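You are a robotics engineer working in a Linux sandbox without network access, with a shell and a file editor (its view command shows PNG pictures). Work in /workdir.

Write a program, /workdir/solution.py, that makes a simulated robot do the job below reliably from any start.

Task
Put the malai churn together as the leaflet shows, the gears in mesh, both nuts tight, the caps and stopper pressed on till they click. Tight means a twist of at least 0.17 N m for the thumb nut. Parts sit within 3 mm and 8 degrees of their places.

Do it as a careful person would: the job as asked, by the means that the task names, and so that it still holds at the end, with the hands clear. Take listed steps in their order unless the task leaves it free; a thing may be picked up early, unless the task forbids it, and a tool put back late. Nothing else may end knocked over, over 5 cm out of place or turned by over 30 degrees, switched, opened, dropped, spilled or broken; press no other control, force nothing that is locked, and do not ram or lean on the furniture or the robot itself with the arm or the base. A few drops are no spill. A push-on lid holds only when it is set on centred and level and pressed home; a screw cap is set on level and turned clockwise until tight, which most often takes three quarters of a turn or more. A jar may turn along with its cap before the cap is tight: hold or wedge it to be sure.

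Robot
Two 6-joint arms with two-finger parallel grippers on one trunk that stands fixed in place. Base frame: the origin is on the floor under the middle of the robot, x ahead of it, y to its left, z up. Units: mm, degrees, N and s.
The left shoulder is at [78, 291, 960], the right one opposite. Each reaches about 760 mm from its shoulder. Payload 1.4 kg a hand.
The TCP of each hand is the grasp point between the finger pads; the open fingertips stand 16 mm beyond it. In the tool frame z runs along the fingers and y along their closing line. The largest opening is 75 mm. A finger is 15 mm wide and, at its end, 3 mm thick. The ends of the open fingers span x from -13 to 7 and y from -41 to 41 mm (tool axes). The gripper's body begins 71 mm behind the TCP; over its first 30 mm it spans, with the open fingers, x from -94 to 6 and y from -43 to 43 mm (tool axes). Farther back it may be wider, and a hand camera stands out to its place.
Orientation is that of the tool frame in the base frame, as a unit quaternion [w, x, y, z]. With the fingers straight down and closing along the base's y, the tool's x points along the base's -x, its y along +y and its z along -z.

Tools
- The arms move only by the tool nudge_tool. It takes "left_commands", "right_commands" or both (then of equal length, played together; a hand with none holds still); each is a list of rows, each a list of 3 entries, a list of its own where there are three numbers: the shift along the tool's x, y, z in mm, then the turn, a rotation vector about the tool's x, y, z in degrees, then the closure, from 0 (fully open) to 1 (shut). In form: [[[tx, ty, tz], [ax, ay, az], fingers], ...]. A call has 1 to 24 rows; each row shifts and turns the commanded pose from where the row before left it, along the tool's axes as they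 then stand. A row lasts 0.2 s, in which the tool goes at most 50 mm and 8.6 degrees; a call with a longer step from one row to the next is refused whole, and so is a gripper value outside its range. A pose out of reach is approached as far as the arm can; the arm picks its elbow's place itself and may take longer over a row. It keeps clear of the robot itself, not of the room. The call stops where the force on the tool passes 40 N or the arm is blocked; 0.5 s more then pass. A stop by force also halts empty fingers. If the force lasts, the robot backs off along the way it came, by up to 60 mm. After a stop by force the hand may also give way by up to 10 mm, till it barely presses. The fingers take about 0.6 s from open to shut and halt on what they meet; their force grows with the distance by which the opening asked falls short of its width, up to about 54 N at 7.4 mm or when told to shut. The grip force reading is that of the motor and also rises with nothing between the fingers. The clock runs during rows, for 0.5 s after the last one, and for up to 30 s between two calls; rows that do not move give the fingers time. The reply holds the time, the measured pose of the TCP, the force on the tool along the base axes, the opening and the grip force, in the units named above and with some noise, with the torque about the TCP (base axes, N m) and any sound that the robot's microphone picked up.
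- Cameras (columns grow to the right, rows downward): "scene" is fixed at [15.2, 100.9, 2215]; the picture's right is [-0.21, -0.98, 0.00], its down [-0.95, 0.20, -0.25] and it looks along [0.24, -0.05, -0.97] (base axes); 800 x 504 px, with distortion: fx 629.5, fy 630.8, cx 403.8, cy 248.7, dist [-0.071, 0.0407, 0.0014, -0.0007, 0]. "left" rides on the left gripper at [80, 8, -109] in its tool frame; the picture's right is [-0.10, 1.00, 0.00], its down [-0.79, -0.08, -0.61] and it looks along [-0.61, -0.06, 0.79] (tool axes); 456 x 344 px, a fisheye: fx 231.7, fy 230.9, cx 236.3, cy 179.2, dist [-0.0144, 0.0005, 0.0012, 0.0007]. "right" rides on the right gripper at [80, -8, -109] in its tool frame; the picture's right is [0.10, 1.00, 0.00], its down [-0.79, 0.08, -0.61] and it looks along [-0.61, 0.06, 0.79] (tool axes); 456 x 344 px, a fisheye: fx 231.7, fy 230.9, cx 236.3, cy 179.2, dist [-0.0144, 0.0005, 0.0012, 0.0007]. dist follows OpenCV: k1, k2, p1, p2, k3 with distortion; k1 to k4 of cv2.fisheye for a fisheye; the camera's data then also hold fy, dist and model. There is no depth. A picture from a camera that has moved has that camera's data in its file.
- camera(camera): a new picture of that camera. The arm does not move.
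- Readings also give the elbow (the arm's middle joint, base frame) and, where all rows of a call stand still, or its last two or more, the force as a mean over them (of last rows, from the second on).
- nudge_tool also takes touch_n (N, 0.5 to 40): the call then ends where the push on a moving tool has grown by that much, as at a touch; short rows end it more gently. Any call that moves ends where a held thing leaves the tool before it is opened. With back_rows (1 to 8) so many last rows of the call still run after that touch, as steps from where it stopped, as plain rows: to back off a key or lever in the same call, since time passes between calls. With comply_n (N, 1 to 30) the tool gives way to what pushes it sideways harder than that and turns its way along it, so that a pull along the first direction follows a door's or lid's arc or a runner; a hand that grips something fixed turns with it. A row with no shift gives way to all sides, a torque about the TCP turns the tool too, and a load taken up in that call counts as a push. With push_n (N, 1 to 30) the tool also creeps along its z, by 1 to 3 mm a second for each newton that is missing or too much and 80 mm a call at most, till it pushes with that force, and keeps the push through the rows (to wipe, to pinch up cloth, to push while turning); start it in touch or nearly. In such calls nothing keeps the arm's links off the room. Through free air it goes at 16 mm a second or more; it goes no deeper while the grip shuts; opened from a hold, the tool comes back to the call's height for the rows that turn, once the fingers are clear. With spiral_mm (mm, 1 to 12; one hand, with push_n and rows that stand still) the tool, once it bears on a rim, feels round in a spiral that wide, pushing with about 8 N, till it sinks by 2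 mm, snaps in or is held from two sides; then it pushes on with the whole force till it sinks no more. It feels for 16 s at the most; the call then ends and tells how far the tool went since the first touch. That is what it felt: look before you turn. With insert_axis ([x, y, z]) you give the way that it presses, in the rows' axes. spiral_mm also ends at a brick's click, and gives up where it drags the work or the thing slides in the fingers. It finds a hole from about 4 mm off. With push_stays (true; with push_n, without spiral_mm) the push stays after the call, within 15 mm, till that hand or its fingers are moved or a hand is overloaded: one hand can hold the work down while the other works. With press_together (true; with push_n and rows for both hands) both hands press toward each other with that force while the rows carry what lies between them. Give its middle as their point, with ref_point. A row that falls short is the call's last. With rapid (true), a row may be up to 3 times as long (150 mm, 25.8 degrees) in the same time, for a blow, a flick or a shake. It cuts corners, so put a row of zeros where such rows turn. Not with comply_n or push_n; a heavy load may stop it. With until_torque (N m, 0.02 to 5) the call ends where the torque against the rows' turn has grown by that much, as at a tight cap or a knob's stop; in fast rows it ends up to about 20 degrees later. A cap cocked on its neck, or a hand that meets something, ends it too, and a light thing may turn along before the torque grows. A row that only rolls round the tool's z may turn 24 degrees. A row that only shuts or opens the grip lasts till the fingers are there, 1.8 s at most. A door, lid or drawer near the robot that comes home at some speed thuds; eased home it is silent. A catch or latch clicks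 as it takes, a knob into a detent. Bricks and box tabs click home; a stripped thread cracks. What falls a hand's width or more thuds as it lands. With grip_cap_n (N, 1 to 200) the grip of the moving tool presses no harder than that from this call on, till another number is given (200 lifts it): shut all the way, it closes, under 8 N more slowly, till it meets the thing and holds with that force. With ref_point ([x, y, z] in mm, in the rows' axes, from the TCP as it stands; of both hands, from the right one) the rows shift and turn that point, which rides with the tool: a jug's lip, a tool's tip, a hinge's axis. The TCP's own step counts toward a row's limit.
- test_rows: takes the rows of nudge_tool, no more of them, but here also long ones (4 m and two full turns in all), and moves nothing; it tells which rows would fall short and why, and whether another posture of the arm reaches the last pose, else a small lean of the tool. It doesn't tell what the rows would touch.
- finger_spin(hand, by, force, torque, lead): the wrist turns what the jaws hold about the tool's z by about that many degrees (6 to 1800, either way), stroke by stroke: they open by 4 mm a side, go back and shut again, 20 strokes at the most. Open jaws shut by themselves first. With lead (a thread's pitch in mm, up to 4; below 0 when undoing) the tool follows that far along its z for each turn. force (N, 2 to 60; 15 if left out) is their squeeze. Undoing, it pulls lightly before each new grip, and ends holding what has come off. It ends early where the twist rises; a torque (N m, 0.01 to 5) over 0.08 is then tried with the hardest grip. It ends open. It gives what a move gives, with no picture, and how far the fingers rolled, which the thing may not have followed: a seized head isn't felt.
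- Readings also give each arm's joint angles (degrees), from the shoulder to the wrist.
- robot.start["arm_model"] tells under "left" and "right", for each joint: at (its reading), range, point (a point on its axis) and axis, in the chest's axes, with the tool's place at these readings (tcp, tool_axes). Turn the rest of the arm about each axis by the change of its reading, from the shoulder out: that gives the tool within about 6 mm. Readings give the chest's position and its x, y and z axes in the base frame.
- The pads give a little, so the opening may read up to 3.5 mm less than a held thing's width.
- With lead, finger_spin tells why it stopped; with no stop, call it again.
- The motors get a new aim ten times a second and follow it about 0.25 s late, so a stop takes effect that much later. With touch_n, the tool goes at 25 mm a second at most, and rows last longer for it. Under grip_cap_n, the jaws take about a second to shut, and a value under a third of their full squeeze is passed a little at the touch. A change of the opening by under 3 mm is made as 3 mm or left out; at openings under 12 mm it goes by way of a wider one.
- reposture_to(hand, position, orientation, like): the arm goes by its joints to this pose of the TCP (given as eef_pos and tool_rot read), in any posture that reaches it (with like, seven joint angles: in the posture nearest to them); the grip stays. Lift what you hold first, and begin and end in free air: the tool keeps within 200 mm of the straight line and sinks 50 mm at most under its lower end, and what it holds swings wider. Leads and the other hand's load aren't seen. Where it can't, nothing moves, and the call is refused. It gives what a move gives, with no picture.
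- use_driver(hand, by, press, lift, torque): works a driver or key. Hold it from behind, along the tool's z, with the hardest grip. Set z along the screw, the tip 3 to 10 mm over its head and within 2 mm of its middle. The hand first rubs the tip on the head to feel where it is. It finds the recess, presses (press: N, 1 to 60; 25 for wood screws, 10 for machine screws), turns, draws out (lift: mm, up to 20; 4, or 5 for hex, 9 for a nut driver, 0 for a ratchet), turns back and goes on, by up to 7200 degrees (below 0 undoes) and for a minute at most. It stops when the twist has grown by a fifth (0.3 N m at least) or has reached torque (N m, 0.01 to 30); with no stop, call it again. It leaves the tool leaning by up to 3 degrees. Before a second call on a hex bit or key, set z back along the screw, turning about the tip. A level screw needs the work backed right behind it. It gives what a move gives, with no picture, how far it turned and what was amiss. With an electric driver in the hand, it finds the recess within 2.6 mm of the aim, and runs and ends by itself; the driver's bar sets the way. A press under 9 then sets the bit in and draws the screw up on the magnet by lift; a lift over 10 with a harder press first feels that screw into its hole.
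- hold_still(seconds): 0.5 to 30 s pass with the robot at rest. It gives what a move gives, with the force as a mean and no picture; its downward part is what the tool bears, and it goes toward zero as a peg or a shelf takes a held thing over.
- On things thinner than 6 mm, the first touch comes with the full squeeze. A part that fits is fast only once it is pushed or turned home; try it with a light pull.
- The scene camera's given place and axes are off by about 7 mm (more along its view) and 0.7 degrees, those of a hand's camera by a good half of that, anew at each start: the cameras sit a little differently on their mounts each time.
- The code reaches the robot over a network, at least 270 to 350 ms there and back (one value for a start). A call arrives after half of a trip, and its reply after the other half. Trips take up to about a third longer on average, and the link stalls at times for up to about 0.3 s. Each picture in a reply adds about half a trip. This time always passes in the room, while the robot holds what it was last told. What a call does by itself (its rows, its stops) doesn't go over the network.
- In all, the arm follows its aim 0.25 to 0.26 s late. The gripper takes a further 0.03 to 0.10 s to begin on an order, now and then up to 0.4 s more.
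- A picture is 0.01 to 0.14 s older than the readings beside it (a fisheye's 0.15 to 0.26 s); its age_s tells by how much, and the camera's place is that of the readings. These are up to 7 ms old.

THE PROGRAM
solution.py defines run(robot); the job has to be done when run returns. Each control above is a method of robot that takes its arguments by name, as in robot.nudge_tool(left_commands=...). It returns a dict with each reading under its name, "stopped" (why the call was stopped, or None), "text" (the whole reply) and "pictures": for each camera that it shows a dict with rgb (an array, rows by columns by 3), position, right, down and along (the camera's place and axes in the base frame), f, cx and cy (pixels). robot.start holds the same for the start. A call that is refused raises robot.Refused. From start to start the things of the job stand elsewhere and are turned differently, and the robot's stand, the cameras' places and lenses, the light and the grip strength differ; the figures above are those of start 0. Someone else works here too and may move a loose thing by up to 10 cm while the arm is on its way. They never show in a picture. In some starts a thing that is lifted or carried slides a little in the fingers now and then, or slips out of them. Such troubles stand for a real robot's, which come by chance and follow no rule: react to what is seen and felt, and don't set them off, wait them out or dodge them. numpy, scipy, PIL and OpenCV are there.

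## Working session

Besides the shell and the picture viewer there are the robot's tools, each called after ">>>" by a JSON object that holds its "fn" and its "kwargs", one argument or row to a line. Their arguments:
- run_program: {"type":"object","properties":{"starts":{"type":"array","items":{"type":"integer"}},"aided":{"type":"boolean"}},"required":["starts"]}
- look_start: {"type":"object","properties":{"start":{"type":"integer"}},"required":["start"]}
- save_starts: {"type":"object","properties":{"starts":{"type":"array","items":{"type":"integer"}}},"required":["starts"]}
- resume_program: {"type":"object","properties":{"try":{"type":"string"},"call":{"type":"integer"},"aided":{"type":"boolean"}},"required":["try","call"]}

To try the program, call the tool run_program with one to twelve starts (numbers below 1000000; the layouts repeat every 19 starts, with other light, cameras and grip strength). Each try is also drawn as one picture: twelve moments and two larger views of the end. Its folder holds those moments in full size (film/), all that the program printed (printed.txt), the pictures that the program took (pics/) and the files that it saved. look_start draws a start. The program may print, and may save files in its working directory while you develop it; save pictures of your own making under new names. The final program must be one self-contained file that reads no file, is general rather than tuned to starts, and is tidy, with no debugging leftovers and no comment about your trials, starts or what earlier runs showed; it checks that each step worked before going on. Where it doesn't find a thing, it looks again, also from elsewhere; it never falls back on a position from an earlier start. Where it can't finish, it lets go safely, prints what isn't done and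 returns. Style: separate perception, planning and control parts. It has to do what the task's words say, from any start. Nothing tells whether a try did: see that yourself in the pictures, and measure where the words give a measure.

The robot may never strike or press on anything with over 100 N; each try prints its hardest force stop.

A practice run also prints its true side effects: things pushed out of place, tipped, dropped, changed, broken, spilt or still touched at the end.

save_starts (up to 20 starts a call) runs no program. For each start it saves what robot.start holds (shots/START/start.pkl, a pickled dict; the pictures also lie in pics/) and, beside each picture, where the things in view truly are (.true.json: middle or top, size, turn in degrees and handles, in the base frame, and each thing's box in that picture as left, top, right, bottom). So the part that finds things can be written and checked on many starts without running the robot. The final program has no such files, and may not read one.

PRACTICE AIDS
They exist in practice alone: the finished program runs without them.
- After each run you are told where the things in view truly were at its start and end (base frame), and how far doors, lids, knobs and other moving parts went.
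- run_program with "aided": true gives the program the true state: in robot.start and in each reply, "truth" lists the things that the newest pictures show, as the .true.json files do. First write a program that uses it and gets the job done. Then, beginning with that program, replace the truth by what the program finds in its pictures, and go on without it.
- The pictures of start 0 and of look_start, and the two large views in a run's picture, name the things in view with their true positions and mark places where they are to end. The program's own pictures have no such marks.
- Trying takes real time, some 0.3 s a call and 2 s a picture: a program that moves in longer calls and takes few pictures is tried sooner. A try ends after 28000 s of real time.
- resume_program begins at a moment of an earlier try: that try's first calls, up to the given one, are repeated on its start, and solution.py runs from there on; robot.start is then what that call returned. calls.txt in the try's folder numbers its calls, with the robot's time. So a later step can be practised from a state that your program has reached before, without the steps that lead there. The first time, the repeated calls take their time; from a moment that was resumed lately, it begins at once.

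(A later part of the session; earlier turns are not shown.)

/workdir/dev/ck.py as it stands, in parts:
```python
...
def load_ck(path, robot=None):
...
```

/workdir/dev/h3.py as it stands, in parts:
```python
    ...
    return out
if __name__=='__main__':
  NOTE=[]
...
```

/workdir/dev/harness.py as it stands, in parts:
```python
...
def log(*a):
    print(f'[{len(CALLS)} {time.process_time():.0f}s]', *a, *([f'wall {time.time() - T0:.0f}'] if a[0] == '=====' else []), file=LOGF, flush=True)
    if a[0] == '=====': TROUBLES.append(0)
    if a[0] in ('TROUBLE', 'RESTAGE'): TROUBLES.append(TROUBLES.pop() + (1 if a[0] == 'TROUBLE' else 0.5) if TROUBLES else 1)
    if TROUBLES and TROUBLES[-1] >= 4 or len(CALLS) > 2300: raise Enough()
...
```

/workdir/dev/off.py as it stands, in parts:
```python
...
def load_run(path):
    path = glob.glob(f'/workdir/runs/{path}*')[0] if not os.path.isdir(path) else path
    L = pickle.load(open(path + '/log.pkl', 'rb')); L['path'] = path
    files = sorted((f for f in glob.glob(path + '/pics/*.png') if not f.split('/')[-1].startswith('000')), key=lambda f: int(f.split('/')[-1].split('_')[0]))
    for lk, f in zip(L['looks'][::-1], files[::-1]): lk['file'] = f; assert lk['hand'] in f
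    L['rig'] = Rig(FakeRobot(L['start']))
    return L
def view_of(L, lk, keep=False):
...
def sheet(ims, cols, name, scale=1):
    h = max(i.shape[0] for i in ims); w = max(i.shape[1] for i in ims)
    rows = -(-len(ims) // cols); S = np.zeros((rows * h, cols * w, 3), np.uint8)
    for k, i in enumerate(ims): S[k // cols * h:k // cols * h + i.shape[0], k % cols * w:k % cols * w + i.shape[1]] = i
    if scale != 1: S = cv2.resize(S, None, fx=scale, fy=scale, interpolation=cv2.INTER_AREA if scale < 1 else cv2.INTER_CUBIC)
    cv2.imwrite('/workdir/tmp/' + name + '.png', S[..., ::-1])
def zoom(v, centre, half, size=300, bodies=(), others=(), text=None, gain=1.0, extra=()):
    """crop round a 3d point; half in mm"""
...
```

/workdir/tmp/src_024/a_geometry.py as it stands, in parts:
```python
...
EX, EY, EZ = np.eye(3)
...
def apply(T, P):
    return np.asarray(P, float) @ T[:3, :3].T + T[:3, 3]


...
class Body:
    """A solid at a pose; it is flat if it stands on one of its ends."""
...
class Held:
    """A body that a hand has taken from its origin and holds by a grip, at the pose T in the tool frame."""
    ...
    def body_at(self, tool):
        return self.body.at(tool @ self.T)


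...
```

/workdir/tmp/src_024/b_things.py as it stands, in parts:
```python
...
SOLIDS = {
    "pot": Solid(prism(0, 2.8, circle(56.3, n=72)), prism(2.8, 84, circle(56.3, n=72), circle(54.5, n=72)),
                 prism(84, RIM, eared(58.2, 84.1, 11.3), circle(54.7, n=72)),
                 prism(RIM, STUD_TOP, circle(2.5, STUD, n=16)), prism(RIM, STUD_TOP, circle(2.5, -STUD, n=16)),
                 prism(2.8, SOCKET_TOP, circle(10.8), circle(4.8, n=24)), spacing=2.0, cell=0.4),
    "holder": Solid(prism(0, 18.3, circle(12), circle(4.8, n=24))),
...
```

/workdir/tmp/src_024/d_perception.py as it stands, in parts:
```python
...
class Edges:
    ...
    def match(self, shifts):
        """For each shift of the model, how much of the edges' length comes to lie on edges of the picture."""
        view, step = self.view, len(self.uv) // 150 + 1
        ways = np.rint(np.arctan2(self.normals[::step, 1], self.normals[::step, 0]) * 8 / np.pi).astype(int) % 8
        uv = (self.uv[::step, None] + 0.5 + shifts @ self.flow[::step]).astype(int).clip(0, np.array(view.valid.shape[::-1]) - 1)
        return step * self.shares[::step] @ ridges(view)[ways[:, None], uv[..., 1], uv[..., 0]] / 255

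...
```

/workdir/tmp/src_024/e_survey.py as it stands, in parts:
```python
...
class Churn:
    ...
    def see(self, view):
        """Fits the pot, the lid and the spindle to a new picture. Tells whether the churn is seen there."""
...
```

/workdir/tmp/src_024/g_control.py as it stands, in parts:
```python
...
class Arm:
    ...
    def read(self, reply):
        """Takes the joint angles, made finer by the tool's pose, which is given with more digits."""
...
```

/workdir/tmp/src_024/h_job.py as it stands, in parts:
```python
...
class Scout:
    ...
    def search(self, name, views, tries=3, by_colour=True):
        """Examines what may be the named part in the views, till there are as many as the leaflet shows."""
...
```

```bash
cd /workdir && cat > dev/seg.sh <<'EOF'
#!/bin/sh
# seg.sh run from to [egrep -v pattern]
awk -v a=$2 -v b=$3 '{n=substr($1,2)+0} n>=a && n<=b {$2=""; print}' /workdir/runs/$1/log.txt | grep -Ev "${4:-trim}" | sed 's/\.0,/,/g; s/\.0\]/]/g; s/  */ /g; s/^\[//' | cut -c1-170
EOF
chmod +x dev/seg.sh; dev/seg.sh 024_start17 286 342; grep -n "^class \|^def " src/d_perception.py src/e_survey.py | tr '\n' ' ' | sed 's/src\/[a-z_]*.py://g'; python3 dev/h2.py 024_start17 286 342 45 1 >/dev/null
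```

```text
286 closed [-0.27 -0.15 1.95 -0. 0.08 -0.03] 20.7 21.8
287 taken 0.50 [-0.26 -0.11 0.03 -0.12 0.37 0.07] off grip [-0.54 -0.11 1.99 -0.12 0.25 0.13] TRUE [406, 241, 749] yaw -101 tilt 0 err [ 0.5 -0.2 0.2]
290 held 0.63 [-0.17 -0.16 -0.14 0.45 -0.62 0.11] TRUE [289, 49, 901] yaw -174 tilt 0 err [-0.5 -0.7 1.6]
290 pot 0.72 [-0.62 -0.45 0.45 -0.31 0.13 -0.57] [288.09 51.39 740.68]
290 spindle yaw -154.6 top [ -0.12 1.96 126.37]
293 held 0.68 [-0.11 -0.05 0.04 0.29 -0.32 -0.03] TRUE [289, 52, 880] yaw -175 tilt 1 err [-0.6 -0.8 1. ]
293 pot 0.73 [ 0.61 -0.66 -0.17 -0.28 -0.01 0.03] [288.7 50.73 740.51]
293 spindle yaw -155.0 top [ 0.23 1.53 126.39]
293 hover gap 5.0 miss [ 1.44 -1.46] turn [ 0.04 0.35 -0.11]
297 held 0.70 [-0.1 -0.05 0.02 0.17 -0.2 -0.02] TRUE [290, 51, 880] yaw -175 tilt 1 err [-0.5 -1.5 1.2]
297 pot 0.73 [ 0.04 -0.12 0.29 0. -0.03 0.17] [288.74 50.61 740.81]
297 spindle yaw -154.0 top [ 0.56 0.16 126.4 ]
297 hover gap 4.8 miss [1.09 1.36] turn [-0.17 1.32 0.97]
299 held 0.68 [-0.05 0.03 -0.02 0.08 -0.15 -0.09] TRUE [291, 52, 880] yaw -174 tilt 2 err [-0.1 -1.5 1.2]
299 pot 0.71 [ 0.21 0.09 0.05 0.13 -0.03 -0.03] [288.95 50.71 740.86]
299 spindle yaw -153.2 top [ 0.54 -0.35 126.4 ]
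299 hover gap 4.8 miss [0.12 0.42] turn [-0.78 2.25 0.52]
300 dip to 0.0 of 5.0 [-1.8 3.4 4.6]
301 dip to -0.0 of 5.0 [-3.8 4.4 5.8]
302 dip to -0.0 of 5.0 [-3. 4.7 6. ]
303 dip to 0.1 of 5.0 [-1.9 3.1 7.9]
305 wiggled to 0.0 of 5.0 [ 0.8 0.8 11.1]
306 wiggled to 0.4 of 5.0 [-1. 3.3 10.5]
309 regained [ 0.11 0.08 -0.03 -0.14 0.08 0.07]
311 held 0.68 [-0.04 -0. 0.01 0.02 0.01 0.05] TRUE [291, 53, 903] yaw -173 tilt 2 err [-0.3 -1. 1. ]
311 pot 0.72 [-0.31 -0.05 -0.59 -0.21 0.01 -0.05] [288.64 50.66 740.27]
311 spindle yaw -153.2 top [ -0.66 -1.15 126.39]
314 held 0.68 [ 0.02 -0.04 0.06 -0.04 0.06 -0.01] TRUE [293, 54, 881] yaw -173 tilt 2 err [-1.1 -2.1 1. ]
314 pot 0.72 [-0.21 -0.3 0.22 0.07 0.02 -0.15] [288.43 50.35 740.48]
314 spindle yaw -153.5 top [ -0.78 -1.38 126.39]
314 hover gap 6.0 miss [ 1.01 -1.5 ] turn [ 0.06 0.2 -0.5 ]
317 held 0.66 [-0.06 0. 0.01 -0. -0.12 0.01] TRUE [294, 52, 881] yaw -173 tilt 2 err [-0.9 -1.8 0.7]
317 pot 0.72 [-0.02 -0.27 0.1 0.04 0.08 0.02] [288.41 50.08 740.59]
317 spindle yaw -153.8 top [ -0.63 -1.78 126.39]
317 hover gap 5.7 miss [0.06 0.41] turn [ 0.45 0.72 -0.77]
318 dip to 0.2 of 5.0 [-3.1 2.1 4.4]
319 dip to 0.1 of 5.0 [-3.3 0.5 5.8]
320 dip to 0.2 of 5.0 [-3.7 4. 7.7]
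321 dip to 0.1 of 5.0 [-3.3 3.2 8.5]
323 wiggled to 0.2 of 5.0 [-1.6 3.3 9.1]
324 wiggled to 0.4 of 5.0 [ 0.4 1. 10.6]
328 held 0.68 [ 0.01 0.03 -0.17 -0.01 0.07 -0.02] TRUE [295, 53, 902] yaw -174 tilt 3 err [-0.6 -1. 0.8]
328 pot 0.73 [-0.17 0.51 -0.17 -0.32 -0.07 0.05] [288.24 50.6 740.42]
328 spindle yaw -154.2 top [ -0.31 -1.5 126.39]
331 held 0.67 [ 0.02 0.03 0.12 -0.05 0.16 0.12] TRUE [294, 55, 881] yaw -174 tilt 2 err [-0.4 -1.7 0.7]
331 pot 0.70 [ 0.56 -0.11 0.11 0.26 0.07 0.12] [288.8 50.49 740.53]
331 spindle yaw -154.7 top [ -0.06 -1.77 126.39]
331 hover gap 5.6 miss [-0.39 -1.82] turn [ 0.05 0.13 -0.74]
333 held 0.67 [-0.01 -0. -0.01 -0. 0.01 0.06] TRUE [294, 53, 881] yaw -174 tilt 2 err [-0.9 -1.2 0.9]
333 pot 0.73 [-0.18 0.15 0.05 0.01 -0.17 -0.24] [288.62 50.64 740.58]
333 spindle yaw -155.2 top [ -0.01 -1.79 126.39]
333 hover gap 5.8 miss [-0.37 -0.07] turn [ 0.52 -0.28 -1.39]
334 dip to 0.2 of 5.0 [-2.1 3.7 4.6]
335 dip to 0.3 of 5.0 [-2.9 4. 5.6]
336 dip to 0.2 of 5.0 [-2.9 4. 7. ]
337 dip to 0.2 of 5.0 [-3.5 4.1 9.4]
339 wiggled to 0.4 of 5.0 [-0.4 2.9 8.4]
340 wiggled to 0.6 of 5.0 [-1.8 3.4 9.8]
342 TROUBLE the paddle does not go into its place ck_342 rss 282
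9:def camera_pose(picture): 14:def sample(image, uv): 20:def fill_hull(mask, uv, value): 24:def tints(light): 42:def tint_of(view, colour): 46:def softened(view): 50:def woodness(view): 55:def steepness(view): 61:def ridges(view): 72:class View: 136:class Edges: 192:def edges_of(body, view, others=(), outline_only=False): 208:def support(body, views, others=(), reach=2): 215:def lattice(reach, heights=(0,)): 221:def slide(body, views, others, shifts, costs=0.0): 230:def loosened(H, b, slop): 236:def information(spread, R=None, lever=(0, 0, 0)): 246:def fit(body, views, weight, others=(), reaches=(4, 3, 2, 2), guess=None, riders=(), slop=VIEW_SLOP): 271:def finger_outline(width): 285:def find_mount(views, given): 299:def calibrate(arms, views, landmarks, others, reaches): 7:class Plan: 49:def find_board(views, side): 57:def table_colour(views, boards): 67:def find_table_edges(views, boards): 82:def find_leaflet(views, boards): 91:def find_pot(views, low, high, lidded=False): 109:def find_spindle(views, boards): 120:def nearest(views, point, count, reach=math.inf): 135:def blanked(image, view, bodies): 145:def sightings(views, world, name=None): 163:def centred(spot, views, name): 175:def ways_to_lie(name, spot, world): 189:def likeness(body, views, others): 209:def hollowness(body, views): 220:def overturned(body): 224:def recognise(name, spot, views, world): 255:def fit_held(view, body, spread, reaches): 264:def best_shifted(view, axis, angles, shifts, doubt): 273:def see_taken(view): 285:def see_held(view): 303:def is_round(body): 307:def spin_lock(body): 312:class Churn: 
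```

View /workdir/tmp/a.png

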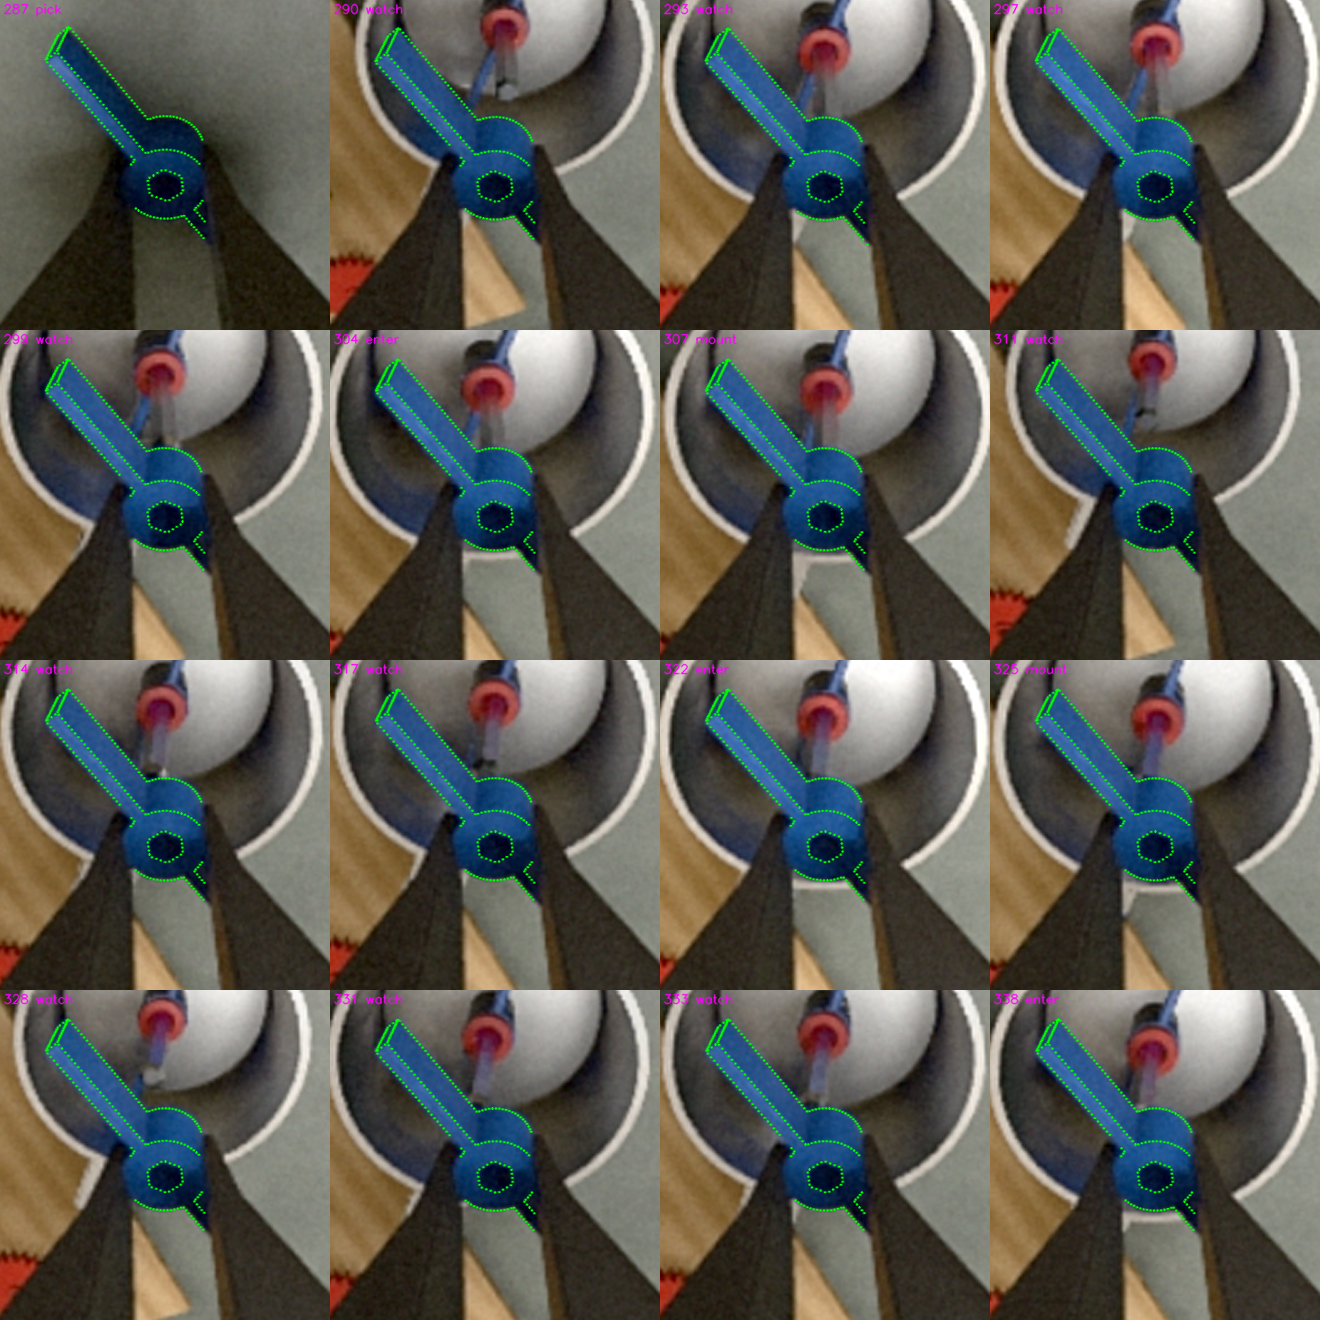

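```bash
cd /workdir && sed -n '255,$p' src/e_survey.py; sed -n '136,270p' src/d_perception.py; grep -n -A3 '"spindle"' src/b_things.py | head -12
```

```text
def fit_held(view, body, spread, reaches):
    """Fits a body in the hand, which may be off by spread across, between and down the fingers' pads."""
    closing = view.tool[:3, 1]
    across = unit(np.cross(EZ, closing))
    axes = np.array([across, closing, np.cross(across, closing)]).T
    weight = information(spread, axes, body.T[:3, :3] @ view.held.grip.pinch) + spin_lock(body)
    return fit(body, [view], weight, reaches=reaches, slop=VIEW_SLOP / 10)


def best_shifted(view, axis, angles, shifts, doubt):
    """The part in the hand, turned about its pinched point and shifted as suits the picture best; less is likelier."""
    body = view.held.body_at(view.tool)
    pinch = apply(body.T, view.held.grip.pinch)
    turned = [(angle, body.at(pose(pinch, rot(axis * angle)) @ pose(-pinch) @ body.T)) for angle in angles]
    costs = doubt * np.linalg.norm(shifts, axis=1)
    return strongest((slide(twin, [view], [], shifts, costs) - doubt * abs(angle) / 2, twin) for angle, twin in turned)[1]


def see_taken(view):
    """Fits a part that has just been gripped; it may have been pushed or turned on the ground. Returns the share borne out."""
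    held = view.held
    across = unit(np.cross(EZ, view.tool[:3, 1]))
    angles = [0] if is_round(held.body) and tilt(held.origin) < 4 else range(-12, 13, 3)
    twins = held.body_at(view.tool), best_shifted(view, EZ, angles, np.outer(np.arange(-9, 9.1, 0.5), across), 0.006)
    held.borne, twin = strongest((fit_held(view, twin, [2, 0.4, 0.35, 0.5, 0.7, 3], (3, 2, 2)), twin) for twin in twins)
    log(' taken %.2f' % held.borne, difference(inv(view.tool) @ twin.T, held.T), 'off grip', difference(inv(view.tool) @ twin.T, inv(held.grip.T)), truth(twin))  #D
    held.body.T, held.T = twin.T, inv(view.tool) @ twin.T
    return held.borne


def see_held(view):
    """Fits the part in the hand anew; it may have slid along the fingers, swung or turned. Returns the share borne out."""
    held, closing = view.held, view.tool[:3, 1]
    twin = held.body_at(view.tool)
    borne = fit_held(view, twin, [0.15, 0.3, 1.0, 0.3, 0.4, 1], (3, 2, 2))
    if borne < max(0.8 * held.borne, 0.3):
        shifts = np.outer(np.arange(-10, 14.1, 0.5), unit(closing * closing[2] - EZ))
        axes = [closing] + [twin.T[:3, 2]] * (not is_round(held.body))
        rivals = [best_shifted(view, axis, range(-24, 25, 3), shifts, 0.006) for axis in axes]
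        score, rival = strongest((fit_held(view, rival, [0.7, 0.3, 1.5, 0.5, 2, 3], (3, 2, 2)), rival) for rival in rivals)
        if score - 0.004 * np.linalg.norm(difference(rival.T, twin.T)[3:]) > max(0.3, borne + 0.12):
            log(' SLID', '%.2f %.2f' % (borne, score), difference(rival.T, twin.T))  #D
            borne, twin = score, rival
    log(' held %.2f' % borne, difference(inv(view.tool) @ twin.T, held.T), truth(twin))  #D
    held.body.T, held.T, held.borne = twin.T, inv(view.tool) @ twin.T, (held.borne + borne) / 2
    return borne


def is_round(body):
    return body.name in KINDS and len(KINDS[body.name].yaws) == 1


def spin_lock(body):
    """A weight that keeps a round part from being turned about its own axis."""
    return information([1e3, 1e3, 1e3, 1e3, 1e3, 0.1 if is_round(body) else 1e3], body.T[:3, :3])


class Churn:
    """The pot with the parts that are on it so far."""

    def __init__(self, pot):
        self.parts, self.hosts, self.filled, self.views = [pot], {}, {}, []

    def __getitem__(self, name):
        return next((part for part in self.parts if part.name == name), None)

    def add(self, part, place):
        self.parts.append(part)
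        self.hosts[part], self.filled[place], self.views = self[place.host], part, []

    def remove(self, place):
        part = self.filled.pop(place)
        self.parts.remove(part)
        del self.hosts[part]

    def borne_by(self, host):
        return [body for part in self.hosts if self.hosts[part] is host for body in (part, *self.borne_by(part))]

    def seat(self, place, yaw, above=0.0):
        return self[place.host].T @ upright((*place.xy, place.z + above), yaw)

    def mouth(self, place, k, yaw, above=0.0):
        host, top, _ = place.mouths[k]
        return pose(apply(self[host].T, (*place.xy, top + above)), self.seat(place, yaw)[:3, :3])

    def relocate(self, found):
        """Moves the whole churn to where the pot or its lid has been found anew."""
        old = self[found.name].T
        T = min((found.T, found.turned(180).T), key=lambda T: abs(difference(T, old)[5]))
        move(self.parts, T @ inv(old))
        self.views = []

    def swivel(self, before, after):
        """Turns the whole churn about its middle, as a point of it has gone."""
        middle = self["pot"].T[:3, 3]
        move(self.parts, upright(middle, heading(after - middle) - heading(before - middle)) @ pose(-middle))
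        self.views = []

    def hover(self, place, yaw):
        """Where a part waits over its place, clear of the whole churn."""
        top = max(apply(part.T, part.solid.points)[:, 2].max() for part in self.parts)
        return self.mouth(place, 0, yaw, max(28.0, top + 12 - self.mouth(place, 0, yaw)[2, 3]))

    def yaws(self, place):
        """The yaws that suit a place; for the small gear, those at which its teeth fall between the crank's."""
        if place.name != "gear":
            return place.yaws
        crank, spindle = self["crank"].T, self["spindle"].T
        line = heading(spindle[:3, 3] - crank[:3, 3])
        clash = lambda yaw: abs(wrap((heading(crank[:3, 0]) - line) * 26 / 360 + (heading(spindle[:3, 0]) + yaw - line) / 36 - 0.5, 1))
        return sorted(place.yaws, key=clash)[:2]

    def refit(self, body, views, weight, guess=None, riders=(), reaches=(3, 2, 2)):
        before = body.T
        score = fit(body, views, weight, self.parts, reaches, guess, riders)
        move([part for part in self.borne_by(body) if part not in riders], body.T @ inv(before))
        return score

    def check(self, part, place, views):
        """How well the views bear out a part where it is thought to be, and how well and where else on its way there."""
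        others, free = [body for body in self.parts if body is not part], 3 * (len(views) > 1)
        seated = part.at(part.T)
        slide(seated, views, others, lattice(free))
        shifts = lattice(free, np.arange(2, self.mouth(place, 0, 0, 4)[2, 3] - part.T[2, 3], 1.5))
        twins = map(part.turned, [0] if is_round(part) else range(-16, 17, 4))
        _, raised = strongest((slide(twin, views, others, shifts), twin) for twin in twins)
        scores = (fit(seated, views, information([1, 1, 0.7, 0.7, 0.7, 4]) + spin_lock(part), others, (3, 2, 2)),
                  fit(raised, views, information([1, 1, 1.5, 5, 5, 5]) + spin_lock(part), others, (3, 2, 2)))
        log('CHECK', part.name, len(views), '%.2f %.2f' % scores, difference(seated.T, part.T)[[2, 5]], difference(raised.T, part.T), truth(part))  #D
        return *scores, raised

    def fit_pot(self, view, reaches):
        pot, lid = self["pot"], self["lid"]
        level = upright((*pot.T[:2, 3], TABLE), heading(pot.T[:3, 0]))
        return self.refit(pot, [view], information([4, 4, 1, 0.3, 0.3, 4]), level, [lid] if lid else [], reaches), pot.T

    def see(self, view):
        """Fits the pot, the lid and the spindle to a new picture. Tells whether the churn is seen there."""
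        pot, lid, spindle = self["pot"], self["lid"], self["spindle"]
        top, before = lid or pot, pot.T
        borne, T = self.fit_pot(view, (4, 3, 2, 2))
        if borne < 0.45:
            move(self.parts, before @ inv(pot.T))
            _, twin = strongest((slide(twin, [view], [], lattice(14)), twin) for twin in map(top.turned, range(-20, 21, 4)))
            move(self.parts, twin.T @ inv(top.T))
            score, found = self.fit_pot(view, (4, 3, 2, 2))
            log(' pot sought %.2f %.2f' % (borne, score), difference(found, before))  #D
            borne, T = (score, found) if score > max(0.33, borne + 0.08) else (borne, T)
        move(self.parts, (T if borne > 0.25 else before) @ inv(pot.T))
        if borne <= 0.25:
            log(' POT UNSEEN %.2f' % borne)  #D
            return False
        move(self.views, pot.T @ inv(before))
        self.views = self.views[-2:] + [view]
        log(' pot %.2f' % borne, difference(pot.T, before), pot.T[:3, 3])  #D
        if lid:
            self.refit(lid, self.views, information([0.4, 0.4, 0.2, 0.1, 0.1, 0.4]))
            log(' lid', difference(inv(pot.T) @ lid.T, pose()))  #D
        if spindle:
            guess = pose(apply(pot.T, EZ * (SOCKET_TOP - COLLAR)), swing(spindle.T[:3, 2], pot.T[:3, 2]) @ spindle.T[:3, :3])
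            self.refit(spindle, self.views, information([0.4, 0.4, 0.2, 1, 1, 1.5], None, COLLAR * EZ), guess, reaches=(4, 3, 2, 2))
            log(' spindle', 'yaw %.1f' % heading((inv(pot.T) @ spindle.T)[:3, 0]), 'top', apply(inv(pot.T) @ spindle.T, EZ * SPINDLE_TOP))  #D
        return True
class Edges:
    """Points on a model's edges, as a camera at pose T sees them."""

    def __init__(self, view, T, points, tangents, outward, lengths):
        self.view, self.points = view, points
        X = apply(inv(T), points)
        self.uv = view.pixels(X)
        flow = (view.pixels(X[:, None] + 0.01 * T[:3, :3]) - self.uv[:, None]) / 0.01
        self.flow, along = flow, np.einsum("nij,ni->nj", flow, tangents)
        normals = unit(along)[:, ::-1] * [1, -1]
        gain = np.einsum("nij,nj->ni", flow, normals)
        sign = np.where((gain * outward).sum(1) < 0, -1.0, 1.0)[:, None]
        self.normals, self.gain = normals * sign, gain * sign
        self.shares = np.minimum(np.linalg.norm(along, axis=1) * lengths / 2.5, 1.0)

    def seek(self, reach, tint=None, masked=True):
        """Finds the picture's edge beside each point. A tint (0 to 1) tells which pixels look like the model."""
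        steps = np.arange(-reach - 1, reach + 1.01, 0.5)
        grid = self.uv[:, None] + steps[:, None] * self.normals[:, None]
        beside = self.normals[:, None, ::-1] * [1, -1]
        profile = sum(sample(self.view.light if tint is None else tint, grid + k * beside) for k in (-1, 0, 1)) / 3
        if tint is None:
            level = profile.mean((1, 2))[:, None] / 65535 + 0.01
            slope = np.linalg.norm(profile[:, 2:] - profile[:, :-2], axis=2) / 565 / level ** 0.55
        else:
            slope = np.maximum(profile[:, :-2] - profile[:, 2:], 0) * 150
        peak = (slope[:, 1:-1] >= slope[:, :-2]) & (slope[:, 1:-1] > slope[:, 2:])
        if masked:
            peak &= self.view.shows(grid[:, 2:-2])
        steps, height = steps[2:-2], slope[:, 1:-1]
        k = np.argmax(peak * height / (height + 15) * np.exp(-0.5 * (steps / (0.6 * reach)) ** 2), axis=1)
        i = np.arange(len(k))
        a, b, c = slope[i, k], slope[i, k + 1], slope[i, k + 2]
        self.strengths = peak[i, k] * b * b / (b * b + 10 ** 2)
        self.offsets = peak[i, k] * (steps[k] + 0.25 * (a - c) / np.minimum(a - 2 * b + c, -1e-6))
        scale = reach / 4
        self.weights = self.shares * self.strengths / (1 + (self.offsets / scale) ** 2) / max(scale, 0.5) ** 2
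        return self

    def match(self, shifts):
        """For each shift of the model, how much of the edges' length comes to lie on edges of the picture."""
        view, step = self.view, len(self.uv) // 150 + 1
        ways = np.rint(np.arctan2(self.normals[::step, 1], self.normals[::step, 0]) * 8 / np.pi).astype(int) % 8
        uv = (self.uv[::step, None] + 0.5 + shifts @ self.flow[::step]).astype(int).clip(0, np.array(view.valid.shape[::-1]) - 1)
        return step * self.shares[::step] @ ridges(view)[ways[:, None], uv[..., 1], uv[..., 0]] / 255

    def equations(self, origin):
        """Normal equations for shifting the model and turning it about the origin."""
        A = np.c_[self.gain, np.radians(np.cross(self.points - origin, self.gain))]
        return (A.T * self.weights) @ A, (A.T * self.weights) @ self.offsets

    def support(self, within=0.7):
        """How much of the edges' length the picture bears out, and their whole length."""
        return np.array([self.shares @ (self.strengths * np.exp(-0.5 * (self.offsets / within) ** 2)), self.shares.sum()])


def edges_of(body, view, others=(), outline_only=False):
    """The edges of a body that a view shows, or None."""
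    solid, eye, R = body.solid, view.T[:3, 3], body.T[:3, :3]
    i, occluding = solid.visible(apply(inv(body.T), eye))
    i = i[occluding] if outline_only else i
    i = i[view.shows(view.project(apply(body.T, solid.points[i])))]
    for other in others:
        into = inv(other.T)
        P, seen_from = apply(into @ body.T, solid.points[i]), apply(into, eye)
        i = i[~other.solid.hides(P + 1.8 * unit(seen_from - P), seen_from)]
    if len(i) < 4:
        return None
    return Edges(view, view.T, apply(body.T, solid.points[i]), solid.tangents[i] @ R.T, solid.outward[i] @ R.T,
                 solid.lengths[i])


def support(body, views, others=(), reach=2):
    """The share of a body's edges that the views bear out."""
    seen = [edges_of(body, view, others) for view in views]
    borne, whole = sum((edges.seek(reach).support(0.35 * reach) for edges in seen if edges), np.array([0.0, 3.0]))
    return borne / whole


def lattice(reach, heights=(0,)):
    """Level shifts by up to reach, at each of the heights."""
    steps = np.linspace(-reach, reach, 2 * min(round(reach), 9) + 1)
    return np.array(list(itertools.product(steps, steps, heights)))


def slide(body, views, others, shifts, costs=0.0):
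    """Moves a body by that one of the shifts with which its edges match best, less its cost. Returns how well they do."""
    seen = [edges for edges in (edges_of(body, view, others) for view in views) if edges]
    scores = sum((edges.match(shifts) for edges in seen), np.zeros(len(shifts))) / sum((e.shares.sum() for e in seen), 10.0)
    scores = scores - costs
    body.T = shifted(body.T, shifts[np.argmax(scores)])
    return scores.max()


def loosened(H, b, slop):
    """Normal equations of a view, given that its camera's pose has the covariance slop."""
    M = np.linalg.inv(np.eye(6) + H @ slop)
    return M @ H, M @ b


def information(spread, R=None, lever=(0, 0, 0)):
    """The weight of a guess of a pose that is off by spread: shifts, then turns, along the axes of R.

    The turns are about the point at lever from the pose's origin."""
    A = np.eye(6)
    A[:3, 3:] = np.radians(np.cross(np.eye(3), lever)).T
    A = np.kron(np.eye(2), np.eye(3) if R is None else R.T) @ A / np.asarray(spread, float)[:, None]
    return A.T @ A


def fit(body, views, weight, others=(), reaches=(4, 3, 2, 2), guess=None, riders=(), slop=VIEW_SLOP):
    """Moves a body onto its edges in the views, held to the guess by weight. Returns the share borne out.

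    Others may hide the body. Riders move with it, and their edges count too."""
    guess, group = body.T if guess is None else guess, [body, *riders]
    for reach in reaches:
        H, b, tally = weight.copy(), -weight @ difference(body.T, guess), np.array([0.0, 3.0])
        for view in views:
            Hv, bv = np.zeros((6, 6)), np.zeros(6)
            cargo = [view.held.body_at(view.tool)] if view.held and view.held.body is not body else []
            for member in group:
                edges = edges_of(member, view, [o for o in others if o is not member] + cargo)
                if edges is not None:
                    Hm, bm = edges.seek(reach).equations(body.T[:3, 3])
                    Hv, bv, tally = Hv + Hm, bv + bm, tally + edges.support()
            Hv, bv = loosened(Hv, bv, slop)
            H, b = H + Hv, b + bv
        move(group, nudged(body.T, np.linalg.solve(H, b)) @ inv(body.T))
    return tally[0] / tally[1]


# ======================================================================================================
# Perception: where the cameras sit and where the arms truly are
# ======================================================================================================

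41:    "spindle": Solid(prism(0, COLLAR, circle(4, n=24)), prism(COLLAR, 24.7, circle(8.9)), prism(24.7, 117.7, hexagon(8.1)),
42-                     prism(117.7, SPINDLE_TOP, hexagon(8.1), top=hexagon(5.1))),
43-    "paddle": Solid(prism(0, 18.3, circle(10.9), hexagon(8.75)[::-1, ::-1]), prism(0, 18.3, rectangle(8, 45, -1.75, 1.75)),
44-                    prism(0, 18.3, rectangle(-45, -8, -1.75, 1.75))),
--
91:WEIGHTS = {"pot": 11.0, "spindle": 0.5, "lid": 0.8, "crank": 0.4}  # N; the other parts weigh next to nothing
92-ANY_YAW = range(0, 360, 15)
93-SLANTS = (0, 13, -13, 26, -26)
94-
--
134:    "spindle": from_above(8.1, 88.0, 4, yaws=range(0, 360, 60)),
135-    "paddle": from_above(21.8, 7.0, 3, yaws=ACROSS_PADDLE),
```

```bash
cd /workdir && cat > dev/s1.py <<'EOF'
exec(open('/workdir/dev/off.py').read())
import re
data=[]
for run in ['023_start1','023_start17']+['024_start%d'%k for k in (3,8,9,10,15,17)]:
    L=load_run(run); lines=open(L['path']+'/log.txt').read().split('\n')
    pots={}; tops={}
    for l in lines:
        m=re.match(r'\[(\d+) \d+s\]  pot (0\.\d\d) \[.*?\] \[(.*)\]',l)
        if m: pots[int(m[1])]=np.array(m[3].split(),float)
        m=re.match(r'\[(\d+) \d+s\]  spindle yaw (\S+) top \[(.*)\]',l)
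        if m: tops[int(m[1])]=(float(m[2]),np.array(m[3].split(),float))
    out=[]
    for lk in L['looks']:
        c=lk['call']
        if c in tops and lk['held'] and lk['held'][0] in ('paddle','spacer','lid'):
            tr={t['name']:t for t in L['calls'][c-1][2]['truth']}
            if 'churn spindle' in tr and 'churn pot' in tr:
                d=np.array(tr['churn spindle']['centre'])-tr['churn pot']['centre']
                out.append(f"{c}{lk['held'][0][0]}:{d[0]:.0f},{d[1]:.0f}/{tr['churn spindle'].get('tilt',0):.0f}|{np.hypot(*tops[c][1][:2]):.1f}")
    print(run,' '.join(out[::2]))
print(tr['churn spindle'])
EOF
python3 dev/s1.py; sed -n '1,40p' src/b_things.py
```

```text
023_start1 207p:0,0/0|1.0 212p:0,0/0|1.5 289s:0,-1/0|0.7 317p:-1,1/2|1.5 325p:-1,1/2|0.5 340p:0,-1/0|0.8 392l:0,0/0|0.4 398l:0,0/0|1.5 410l:0,0/0|2.1 417l:0,-1/0|2.9
023_start17 223p:0,0/0|0.7 232p:0,0/0|0.9 258s:-1,1/3|0.3 269s:-1,1/3|0.9
024_start3 224p:0,1/0|0.5 230p:0,1/0|0.2 255s:0,0/0|0.3 316p:-1,3/3|0.6 325p:-1,3/3|0.1 340p:-3,-1/3|1.4 345p:-3,-1/3|0.4 358p:-2,-1/3|0.3 364p:-2,-1/3|1.3 404p:-2,-1/3|2.3 419p:-2,-2/3|2.1 424p:-2,-2/3|0.8 438p:-1,-2/3|1.5 481p:0,1/0|1.7 487p:0,1/0|0.2 509l:0,0/0|0.5 514l:0,0/0|0.8 520l:0,0/0|0.2
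024_start8 212p:0,0/0|1.1 217p:0,0/0|0.9 267s:0,0/0|0.8 292p:0,0/0|0.5 297p:0,0/0|1.0 319l:0,0/0|0.7 326l:0,0/0|0.7
024_start9 284p:0,0/0|0.4 291p:0,0/0|0.3 318s:1,0/0|0.6 346p:0,0/0|0.5 351p:0,0/0|0.8 402l:0,0/0|1.1 408l:0,0/0|1.1 418l:0,0/0|0.9 425l:0,0/0|0.5 446l:0,0/0|0.2 452l:0,1/1|0.4 465l:0,0/0|0.8
024_start10 235p:0,0/0|0.9 242p:0,0/0|0.7 253p:0,0/0|1.1 307s:0,0/0|0.8 313s:0,0/0|0.7 371p:1,1/1|1.2 396l:1,0/0|0.4 402l:1,0/0|0.5 408l:1,0/0|0.7 423l:1,0/0|0.8 438l:1,-2/2|1.7 452l:0,0/0|2.5 468l:1,0/0|2.8 486l:0,0/0|2.7 492l:0,0/0|2.6 511l:0,1/1|2.7 518l:0,0/0|1.8 559l:-1,0/0|1.2 568l:-1,0/0|1.3 573l:-1,0/0|2.2 581l:-1,0/0|1.1
024_start15 215p:0,0/0|1.2 223p:0,0/0|0.8 255s:0,-1/0|0.4 280p:0,-1/0|0.6 321l:0,0/0|0.2
024_start17 209p:-1,0/0|0.9 215p:-1,0/0|0.8 241s:0,0/0|0.6 290p:-2,2/3|2.0 297p:-2,2/3|0.6 311p:-3,1/3|1.3 317p:-3,1/3|1.9 331p:-3,1/3|1.8 373p:-3,0/3|1.6 380p:-3,0/3|0.4 395p:-3,0/3|1.2 408p:-3,0/3|1.2 413p:-3,0/3|1.2 455p:-3,0/3|0.7 461p:-3,0/3|1.6 476p:-3,0/3|2.4 481p:-3,0/3|0.7 497p:-3,0/3|1.8 506p:-3,0/3|2.3 549p:-3,0/3|1.3 563p:-3,0/3|1.9 568p:-3,0/3|2.3 582p:-3,0/3|1.7
{'name': 'churn spindle', 'centre': [288.0, 52.0, 806.0], 'size': [18.0, 18.0, 120.0], 'yaw': -117.0, 'tilt': 3, 'foot_top_z': [745.0, 867.0]}
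# ======================================================================================================
# Models: the things
# ======================================================================================================

TIP = 16.0  # how far the fingertips stand beyond the TCP
PAD = (TIP - 4) * EZ  # the point between the fingers that pinches small parts
TABLE = 740.0
BOARD_TOP = 750.0
SLAB = Solid(prism(845, 897, rectangle(-80, 164, -428, 428)), spacing=20, cell=2)
BOARD = Solid(prism(0, 9.8, rectangle(-139.1, 139.1, -124.1, 124.1)), spacing=4, cell=1)
LEAFLET = Solid(*[prism(z, z + 45, rectangle(0.55 * z - 5, 205, -218, 218)) for z in range(0, 270, 45)], spacing=30, cell=3)

STUD, AXLE, FILLER, HANDLE = 73.2, 44.1, -36.1, 22.7  # distances from the middle of pot, lid or crank gear
SOCKET_TOP, RIM, STUD_TOP = 26.4, 85.5, 104.3
COLLAR, SPINDLE_TOP = 20.5, 120.5
LID_TOP, BOSS_TOP, AXLE_TOP = 6.0, 11.5, 37.3
PITCH, TIGHT = 1.0, 0.17  # of the nuts: mm a turn, and N m
NUT_PINCH, NUT_OPENING = 10.0 * EZ, 47.0
HOLDER = (90.5, 70.7)  # the spindle's holder, from the middle of its board


def gear(teeth, *flank):
    """A gear's outline; flank lists (share of the pitch, radius) from a tooth's tip to its root."""
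    return toothed(teeth, [(-share, r) for share, r in flank[::-1]] + list(flank))


def pin(z0, z1, z2, r, tip, x=0.0, y=0.0):
    return prism(z0, z1, circle(r, x, y, 24)), prism(z1, z2, circle(r, x, y, 24), top=circle(tip, x, y, 24))


def cap(r, tip):
    return Solid(prism(0, 11.6, circle(r), circle(5.2)), prism(11.6, 15.1, circle(r), top=circle(tip)))


SOLIDS = {
    "pot": Solid(prism(0, 2.8, circle(56.3, n=72)), prism(2.8, 84, circle(56.3, n=72), circle(54.5, n=72)),
                 prism(84, RIM, eared(58.2, 84.1, 11.3), circle(54.7, n=72)),
                 prism(RIM, STUD_TOP, circle(2.5, STUD, n=16)), prism(RIM, STUD_TOP, circle(2.5, -STUD, n=16)),
                 prism(2.8, SOCKET_TOP, circle(10.8), circle(4.8, n=24)), spacing=2.0, cell=0.4),
    "holder": Solid(prism(0, 18.3, circle(12), circle(4.8, n=24))),
```

```bash
cd /workdir && cat > dev/s2.py <<'EOF'
exec(open('/workdir/dev/off.py').read())
import re
def replay(run, names=('paddle','spacer','lid')):
    """yields (call, churn, view, truth) for views in which a part is held over the churn"""
    L=load_run(run); lines=open(L['path']+'/log.txt').read().split('\n')
    cks=[(int(m[1]),l) for l in lines for m in [re.search(r'ck_(\d+) ',l)] if m]
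    seen={int(m[1]) for l in lines for m in [re.match(r'\[(\d+) \d+s\]  (pot 0|POT UNSEEN)',l)] if m}
    cur=None
    for lk in L['looks']:
        c=lk['call']
        if c in seen and lk['held'] and lk['held'][0] in names:
            k=max(n for n,_ in cks if n<c)
            if k!=cur: cur=k; job=load_ck(f"{L['path']}/ck_{k}.pkl"); job.churn.views=[]
            v=view_of(L,lk); v.held=Held(Body(lk['held'][0],SOLIDS[lk['held'][0]],np.eye(4)),None,lk['held'][1])
            yield c,job.churn,v,{t['name']:t for t in L['calls'][c-1][2].get('truth') or []}
if __name__=='__main__':
    _l=log; log=lambda *a:None
    ims=[]
    for run,calls in (('024_start17',(290,293,311,314,373,376)),('024_start3',(316,319,340,343,481)),('024_start10',(396,399,438,452,468)),('024_start8',(212,292,319,322))):
        for c,ch,v,tr in replay(run):
            if c>max(calls): break
            ch.see(v)
            if c in calls:
                sp=ch['spindle']; d=np.array(tr['churn spindle']['centre'])-tr['churn pot']['centre'] if 'churn spindle' in tr else [9,9]
                ims.append(zoom(v,apply(sp.T,EZ*90),40,260,[b for b in ch.parts if b.name!='pot'],ch.parts+[v.held.body_at(v.tool)],text=f'{run[9:]} {c} {d[0]:.0f},{d[1]:.0f}',gain=1.2))
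    sheet(ims,5,'a')
EOF
python3 dev/s2.py; grep -n -A8 "^class Held" src/*.py
```

```text
src/a_geometry.py:268:class Held:
src/a_geometry.py-269-    """A body that a hand has taken from its origin and holds by a grip, at the pose T in the tool frame."""
src/a_geometry.py-270-
src/a_geometry.py-271-    def __init__(self, body, grip, T):
src/a_geometry.py-272-        self.body, self.origin, self.grip, self.T, self.borne = body, body.T, grip, T, 0.0
src/a_geometry.py-273-
src/a_geometry.py-274-    def body_at(self, tool):
src/a_geometry.py-275-        return self.body.at(tool @ self.T)
src/a_geometry.py-276-
```

View /workdir/tmp/a.png

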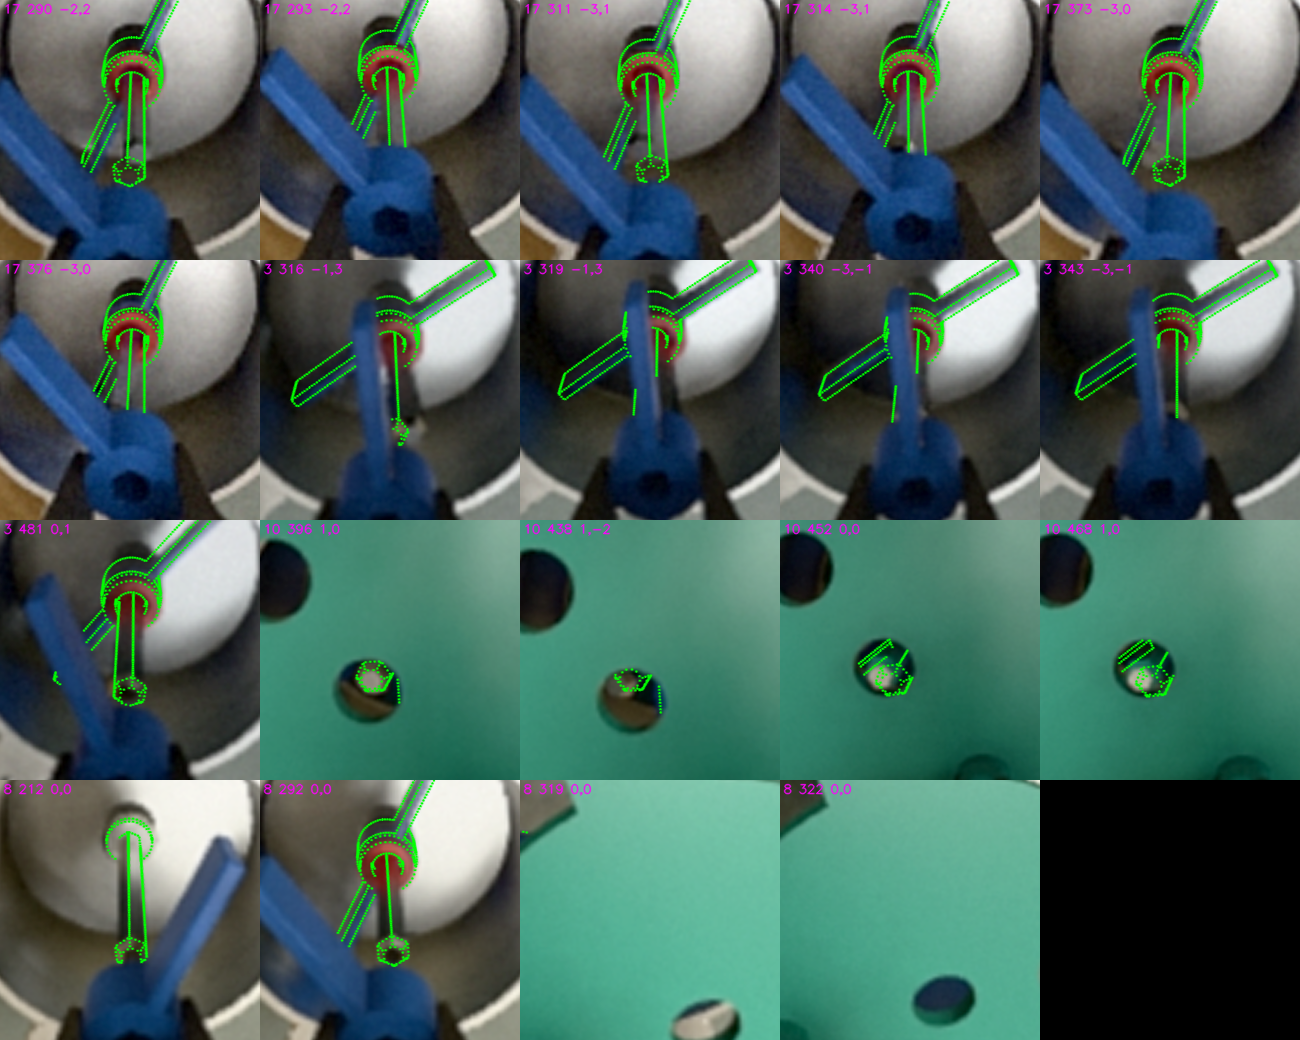

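```bash
cd /workdir && sed -n '/^def prism/,/^class Body/p' src/a_geometry.py; sed -n '55,70p' src/d_perception.py
```

```text
def prism(z0, z1, outline, *holes, top=None):
    """A slice of a solid; with top, its outline tapers to that one on the way up."""
    return z0, z1, [(outline, outline if top is None else top)] + [(h[::-1], h[::-1]) for h in holes]


class Solid:
    """A union of prisms, kept as points along its edges and as a stack of distance maps."""

    def __init__(self, *prisms, spacing=1.2, cell=0.25):
        self.prisms, self.cell = prisms, cell
        self.sample_edges(spacing)
        self.low, self.high = self.points.min(0) - 1, self.points.max(0) + 1
        self.middle = (self.low + self.high) / 2
        self.radius = np.linalg.norm(self.points - self.middle, axis=1).max()
        self.rasterise()
        self.find_exposed_edges()

    def sample_edges(self, spacing):
        rows = []
        for z0, z1, loops in self.prisms:
            for low, high in loops:
                A, B = np.c_[low, np.full(len(low), z0)], np.c_[high, np.full(len(low), z1)]
                side = unit(np.cross(np.roll(A, -1, 0) - A, B - A))
                flat = np.tile(EZ, (len(A), 1))
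                for a, b, other in ((A, np.roll(A, -1, 0), -flat), (B, np.roll(B, -1, 0), flat),
                                    (A, B, np.roll(side, 1, 0))):
                    length = np.linalg.norm(b - a, axis=1)
                    count = np.maximum(1, np.round(length / spacing + 0.013)).astype(int)
                    i = np.repeat(np.arange(len(a)), count)
                    t = (np.arange(len(i)) - (np.cumsum(count) - count)[i] + 0.5) / count[i]
                    rows.append(np.c_[a[i] + (b - a)[i] * t[:, None], unit(b - a)[i], side[i], other[i],
                                      (length / count)[i]])
        rows = np.vstack(rows)
        self.points, self.tangents, self.n1, self.n2 = (rows[:, i:i + 3].copy() for i in (0, 3, 6, 9))
        self.lengths = rows[:, 12]

    def rasterise(self):
        self.levels = np.unique([z for p in self.prisms for z in p[:2]])
        self.corner = self.low[:2] - 2 * self.cell
        size = np.ceil((self.high - self.low)[:2] / self.cell).astype(int) + 5
        self.volume = np.zeros((len(self.levels) + 1, size[1], size[0]), bool)
        for z0, z1, loops in self.prisms:
            outlines = [np.round((top - self.corner) / self.cell * 16).astype(np.int32) for _, top in loops]
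            mask = cv2.fillPoly(np.zeros(size[::-1], np.uint8), outlines, 1, shift=4)
            self.volume[np.searchsorted(self.levels, z0) + 1:np.searchsorted(self.levels, z1) + 1] |= mask > 0
        reach = lambda mask: cv2.distanceTransform(mask.astype(np.uint8), cv2.DIST_L2, 5)
        self.maps = np.array([reach(~mask) - reach(mask) for mask in self.volume[1:-1]]) * self.cell

    def find_exposed_edges(self):
        self.sharp = (self.n1 * self.n2).sum(1) < 0.85
        probe = lambda a, b: self.contains(self.points + 2 * self.cell * (a * self.n1 + b * self.n2))
        corner, beside, below = probe(1, 1), probe(1, -1), probe(-1, 1)
        level = np.abs(self.tangents[:, 2]) < 1e-6
        standing = self.sharp & corner & ~beside & level
        self.exposed = standing | ~(corner | self.sharp & (beside | below))
        self.n2[standing] *= -1
        self.outward = unit(self.n1 + self.n2)
        self.concave = standing | self.sharp & ~level & (np.cross(self.n2, self.n1)[:, 2] < 0)

    def cells(self, P):
        at = (P[..., :2] - self.corner) / self.cell
        held = np.clip(at, 0, np.array(self.volume.shape[:0:-1]) - 1)
        return np.rint(held[..., 1]).astype(int), np.rint(held[..., 0]).astype(int), (at - held) * self.cell

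    def contains(self, P):
        row, column, _ = self.cells(P)
        return self.volume[np.searchsorted(self.levels, P[..., 2]), row, column]

    def distance(self, P):
        """Signed distance of each point from the solid."""
        row, column, beyond = self.cells(P)
        flat, beyond = self.maps[:, row, column], np.linalg.norm(beyond, axis=1)
        flat = np.where(beyond > 0, np.hypot(flat, beyond), flat)
        height = np.maximum(self.levels[:-1, None] - P[:, 2], P[:, 2] - self.levels[1:, None])
        return (np.hypot(np.maximum(flat, 0), np.maximum(height, 0)) + np.minimum(np.maximum(flat, height), 0)).min(0)

    def hides(self, P, eye):
        """Which of the points have some of the solid between them and the eye."""
        d = eye - P
        d = np.where(np.abs(d) < 1e-9, 1e-9, d)
        a, b = (self.low - P) / d, (self.high - P) / d
        near, far = np.minimum(a, b).max(1).clip(0, 1), np.maximum(a, b).min(1).clip(0, 1)
        hit = far > near
        if hit.any():
            steps = int(((far - near) * np.linalg.norm(d, axis=1))[hit].max() / 1.5) + 3
            t = near[hit, None] + (far - near)[hit, None] * np.linspace(0, 1, steps)
            hit[hit] = self.contains(P[hit, None] + t[..., None] * d[hit, None]).any(1)
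        return hit

    def visible(self, eye):
        """Indices of the edge points seen from the eye, and which of them lie on an occluding edge."""
        d = eye - self.points
        f1, f2 = (d * self.n1).sum(1) > 0, (d * self.n2).sum(1) > 0
        i = np.flatnonzero(((f1 != f2) & ~self.concave | self.sharp & f1 & f2) & self.exposed)
        i = i[~self.hides(self.points[i] + 2 * self.cell * self.outward[i], eye)]
        return i, f1[i] != f2[i]


class Body:
def steepness(view):
    grey = np.log(softened(view).mean(2) + 30)
    return np.tanh(cv2.magnitude(cv2.Sobel(grey, -1, 1, 0), cv2.Sobel(grey, -1, 0, 1)))


@functools.lru_cache(maxsize=5)
def ridges(view):
    """For eight directions, how clearly each pixel lies on or next to an edge that runs across that direction."""
    level = 258 * cv2.pow(view.light / np.float32(65535) + 0.01, 0.45)
    gx, gy = (cv2.Sobel(level, -1, *order, scale=1 / 8) for order in ((1, 0), (0, 1)))
    xx, xy, yy = ((a * b).sum(2) for a, b in ((gx, gx), (gx, gy), (gy, gy)))
    whole = xx + yy + 1e-3
    crest = ramp(whole / cv2.dilate(whole, np.ones((3, 3))), 0.4, 0.85) * whole / (whole + 5 ** 2) * view.valid
    across = [(xx * c * c + 2 * xy * c * s + yy * s * s) / whole for c, s in circle(1, n=16)[:8].tolist()]
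    return np.array([np.uint8(255 * cv2.GaussianBlur(crest * ramp(share, 0.7, 0.92), (0, 0), 1.1)) for share in across])
```

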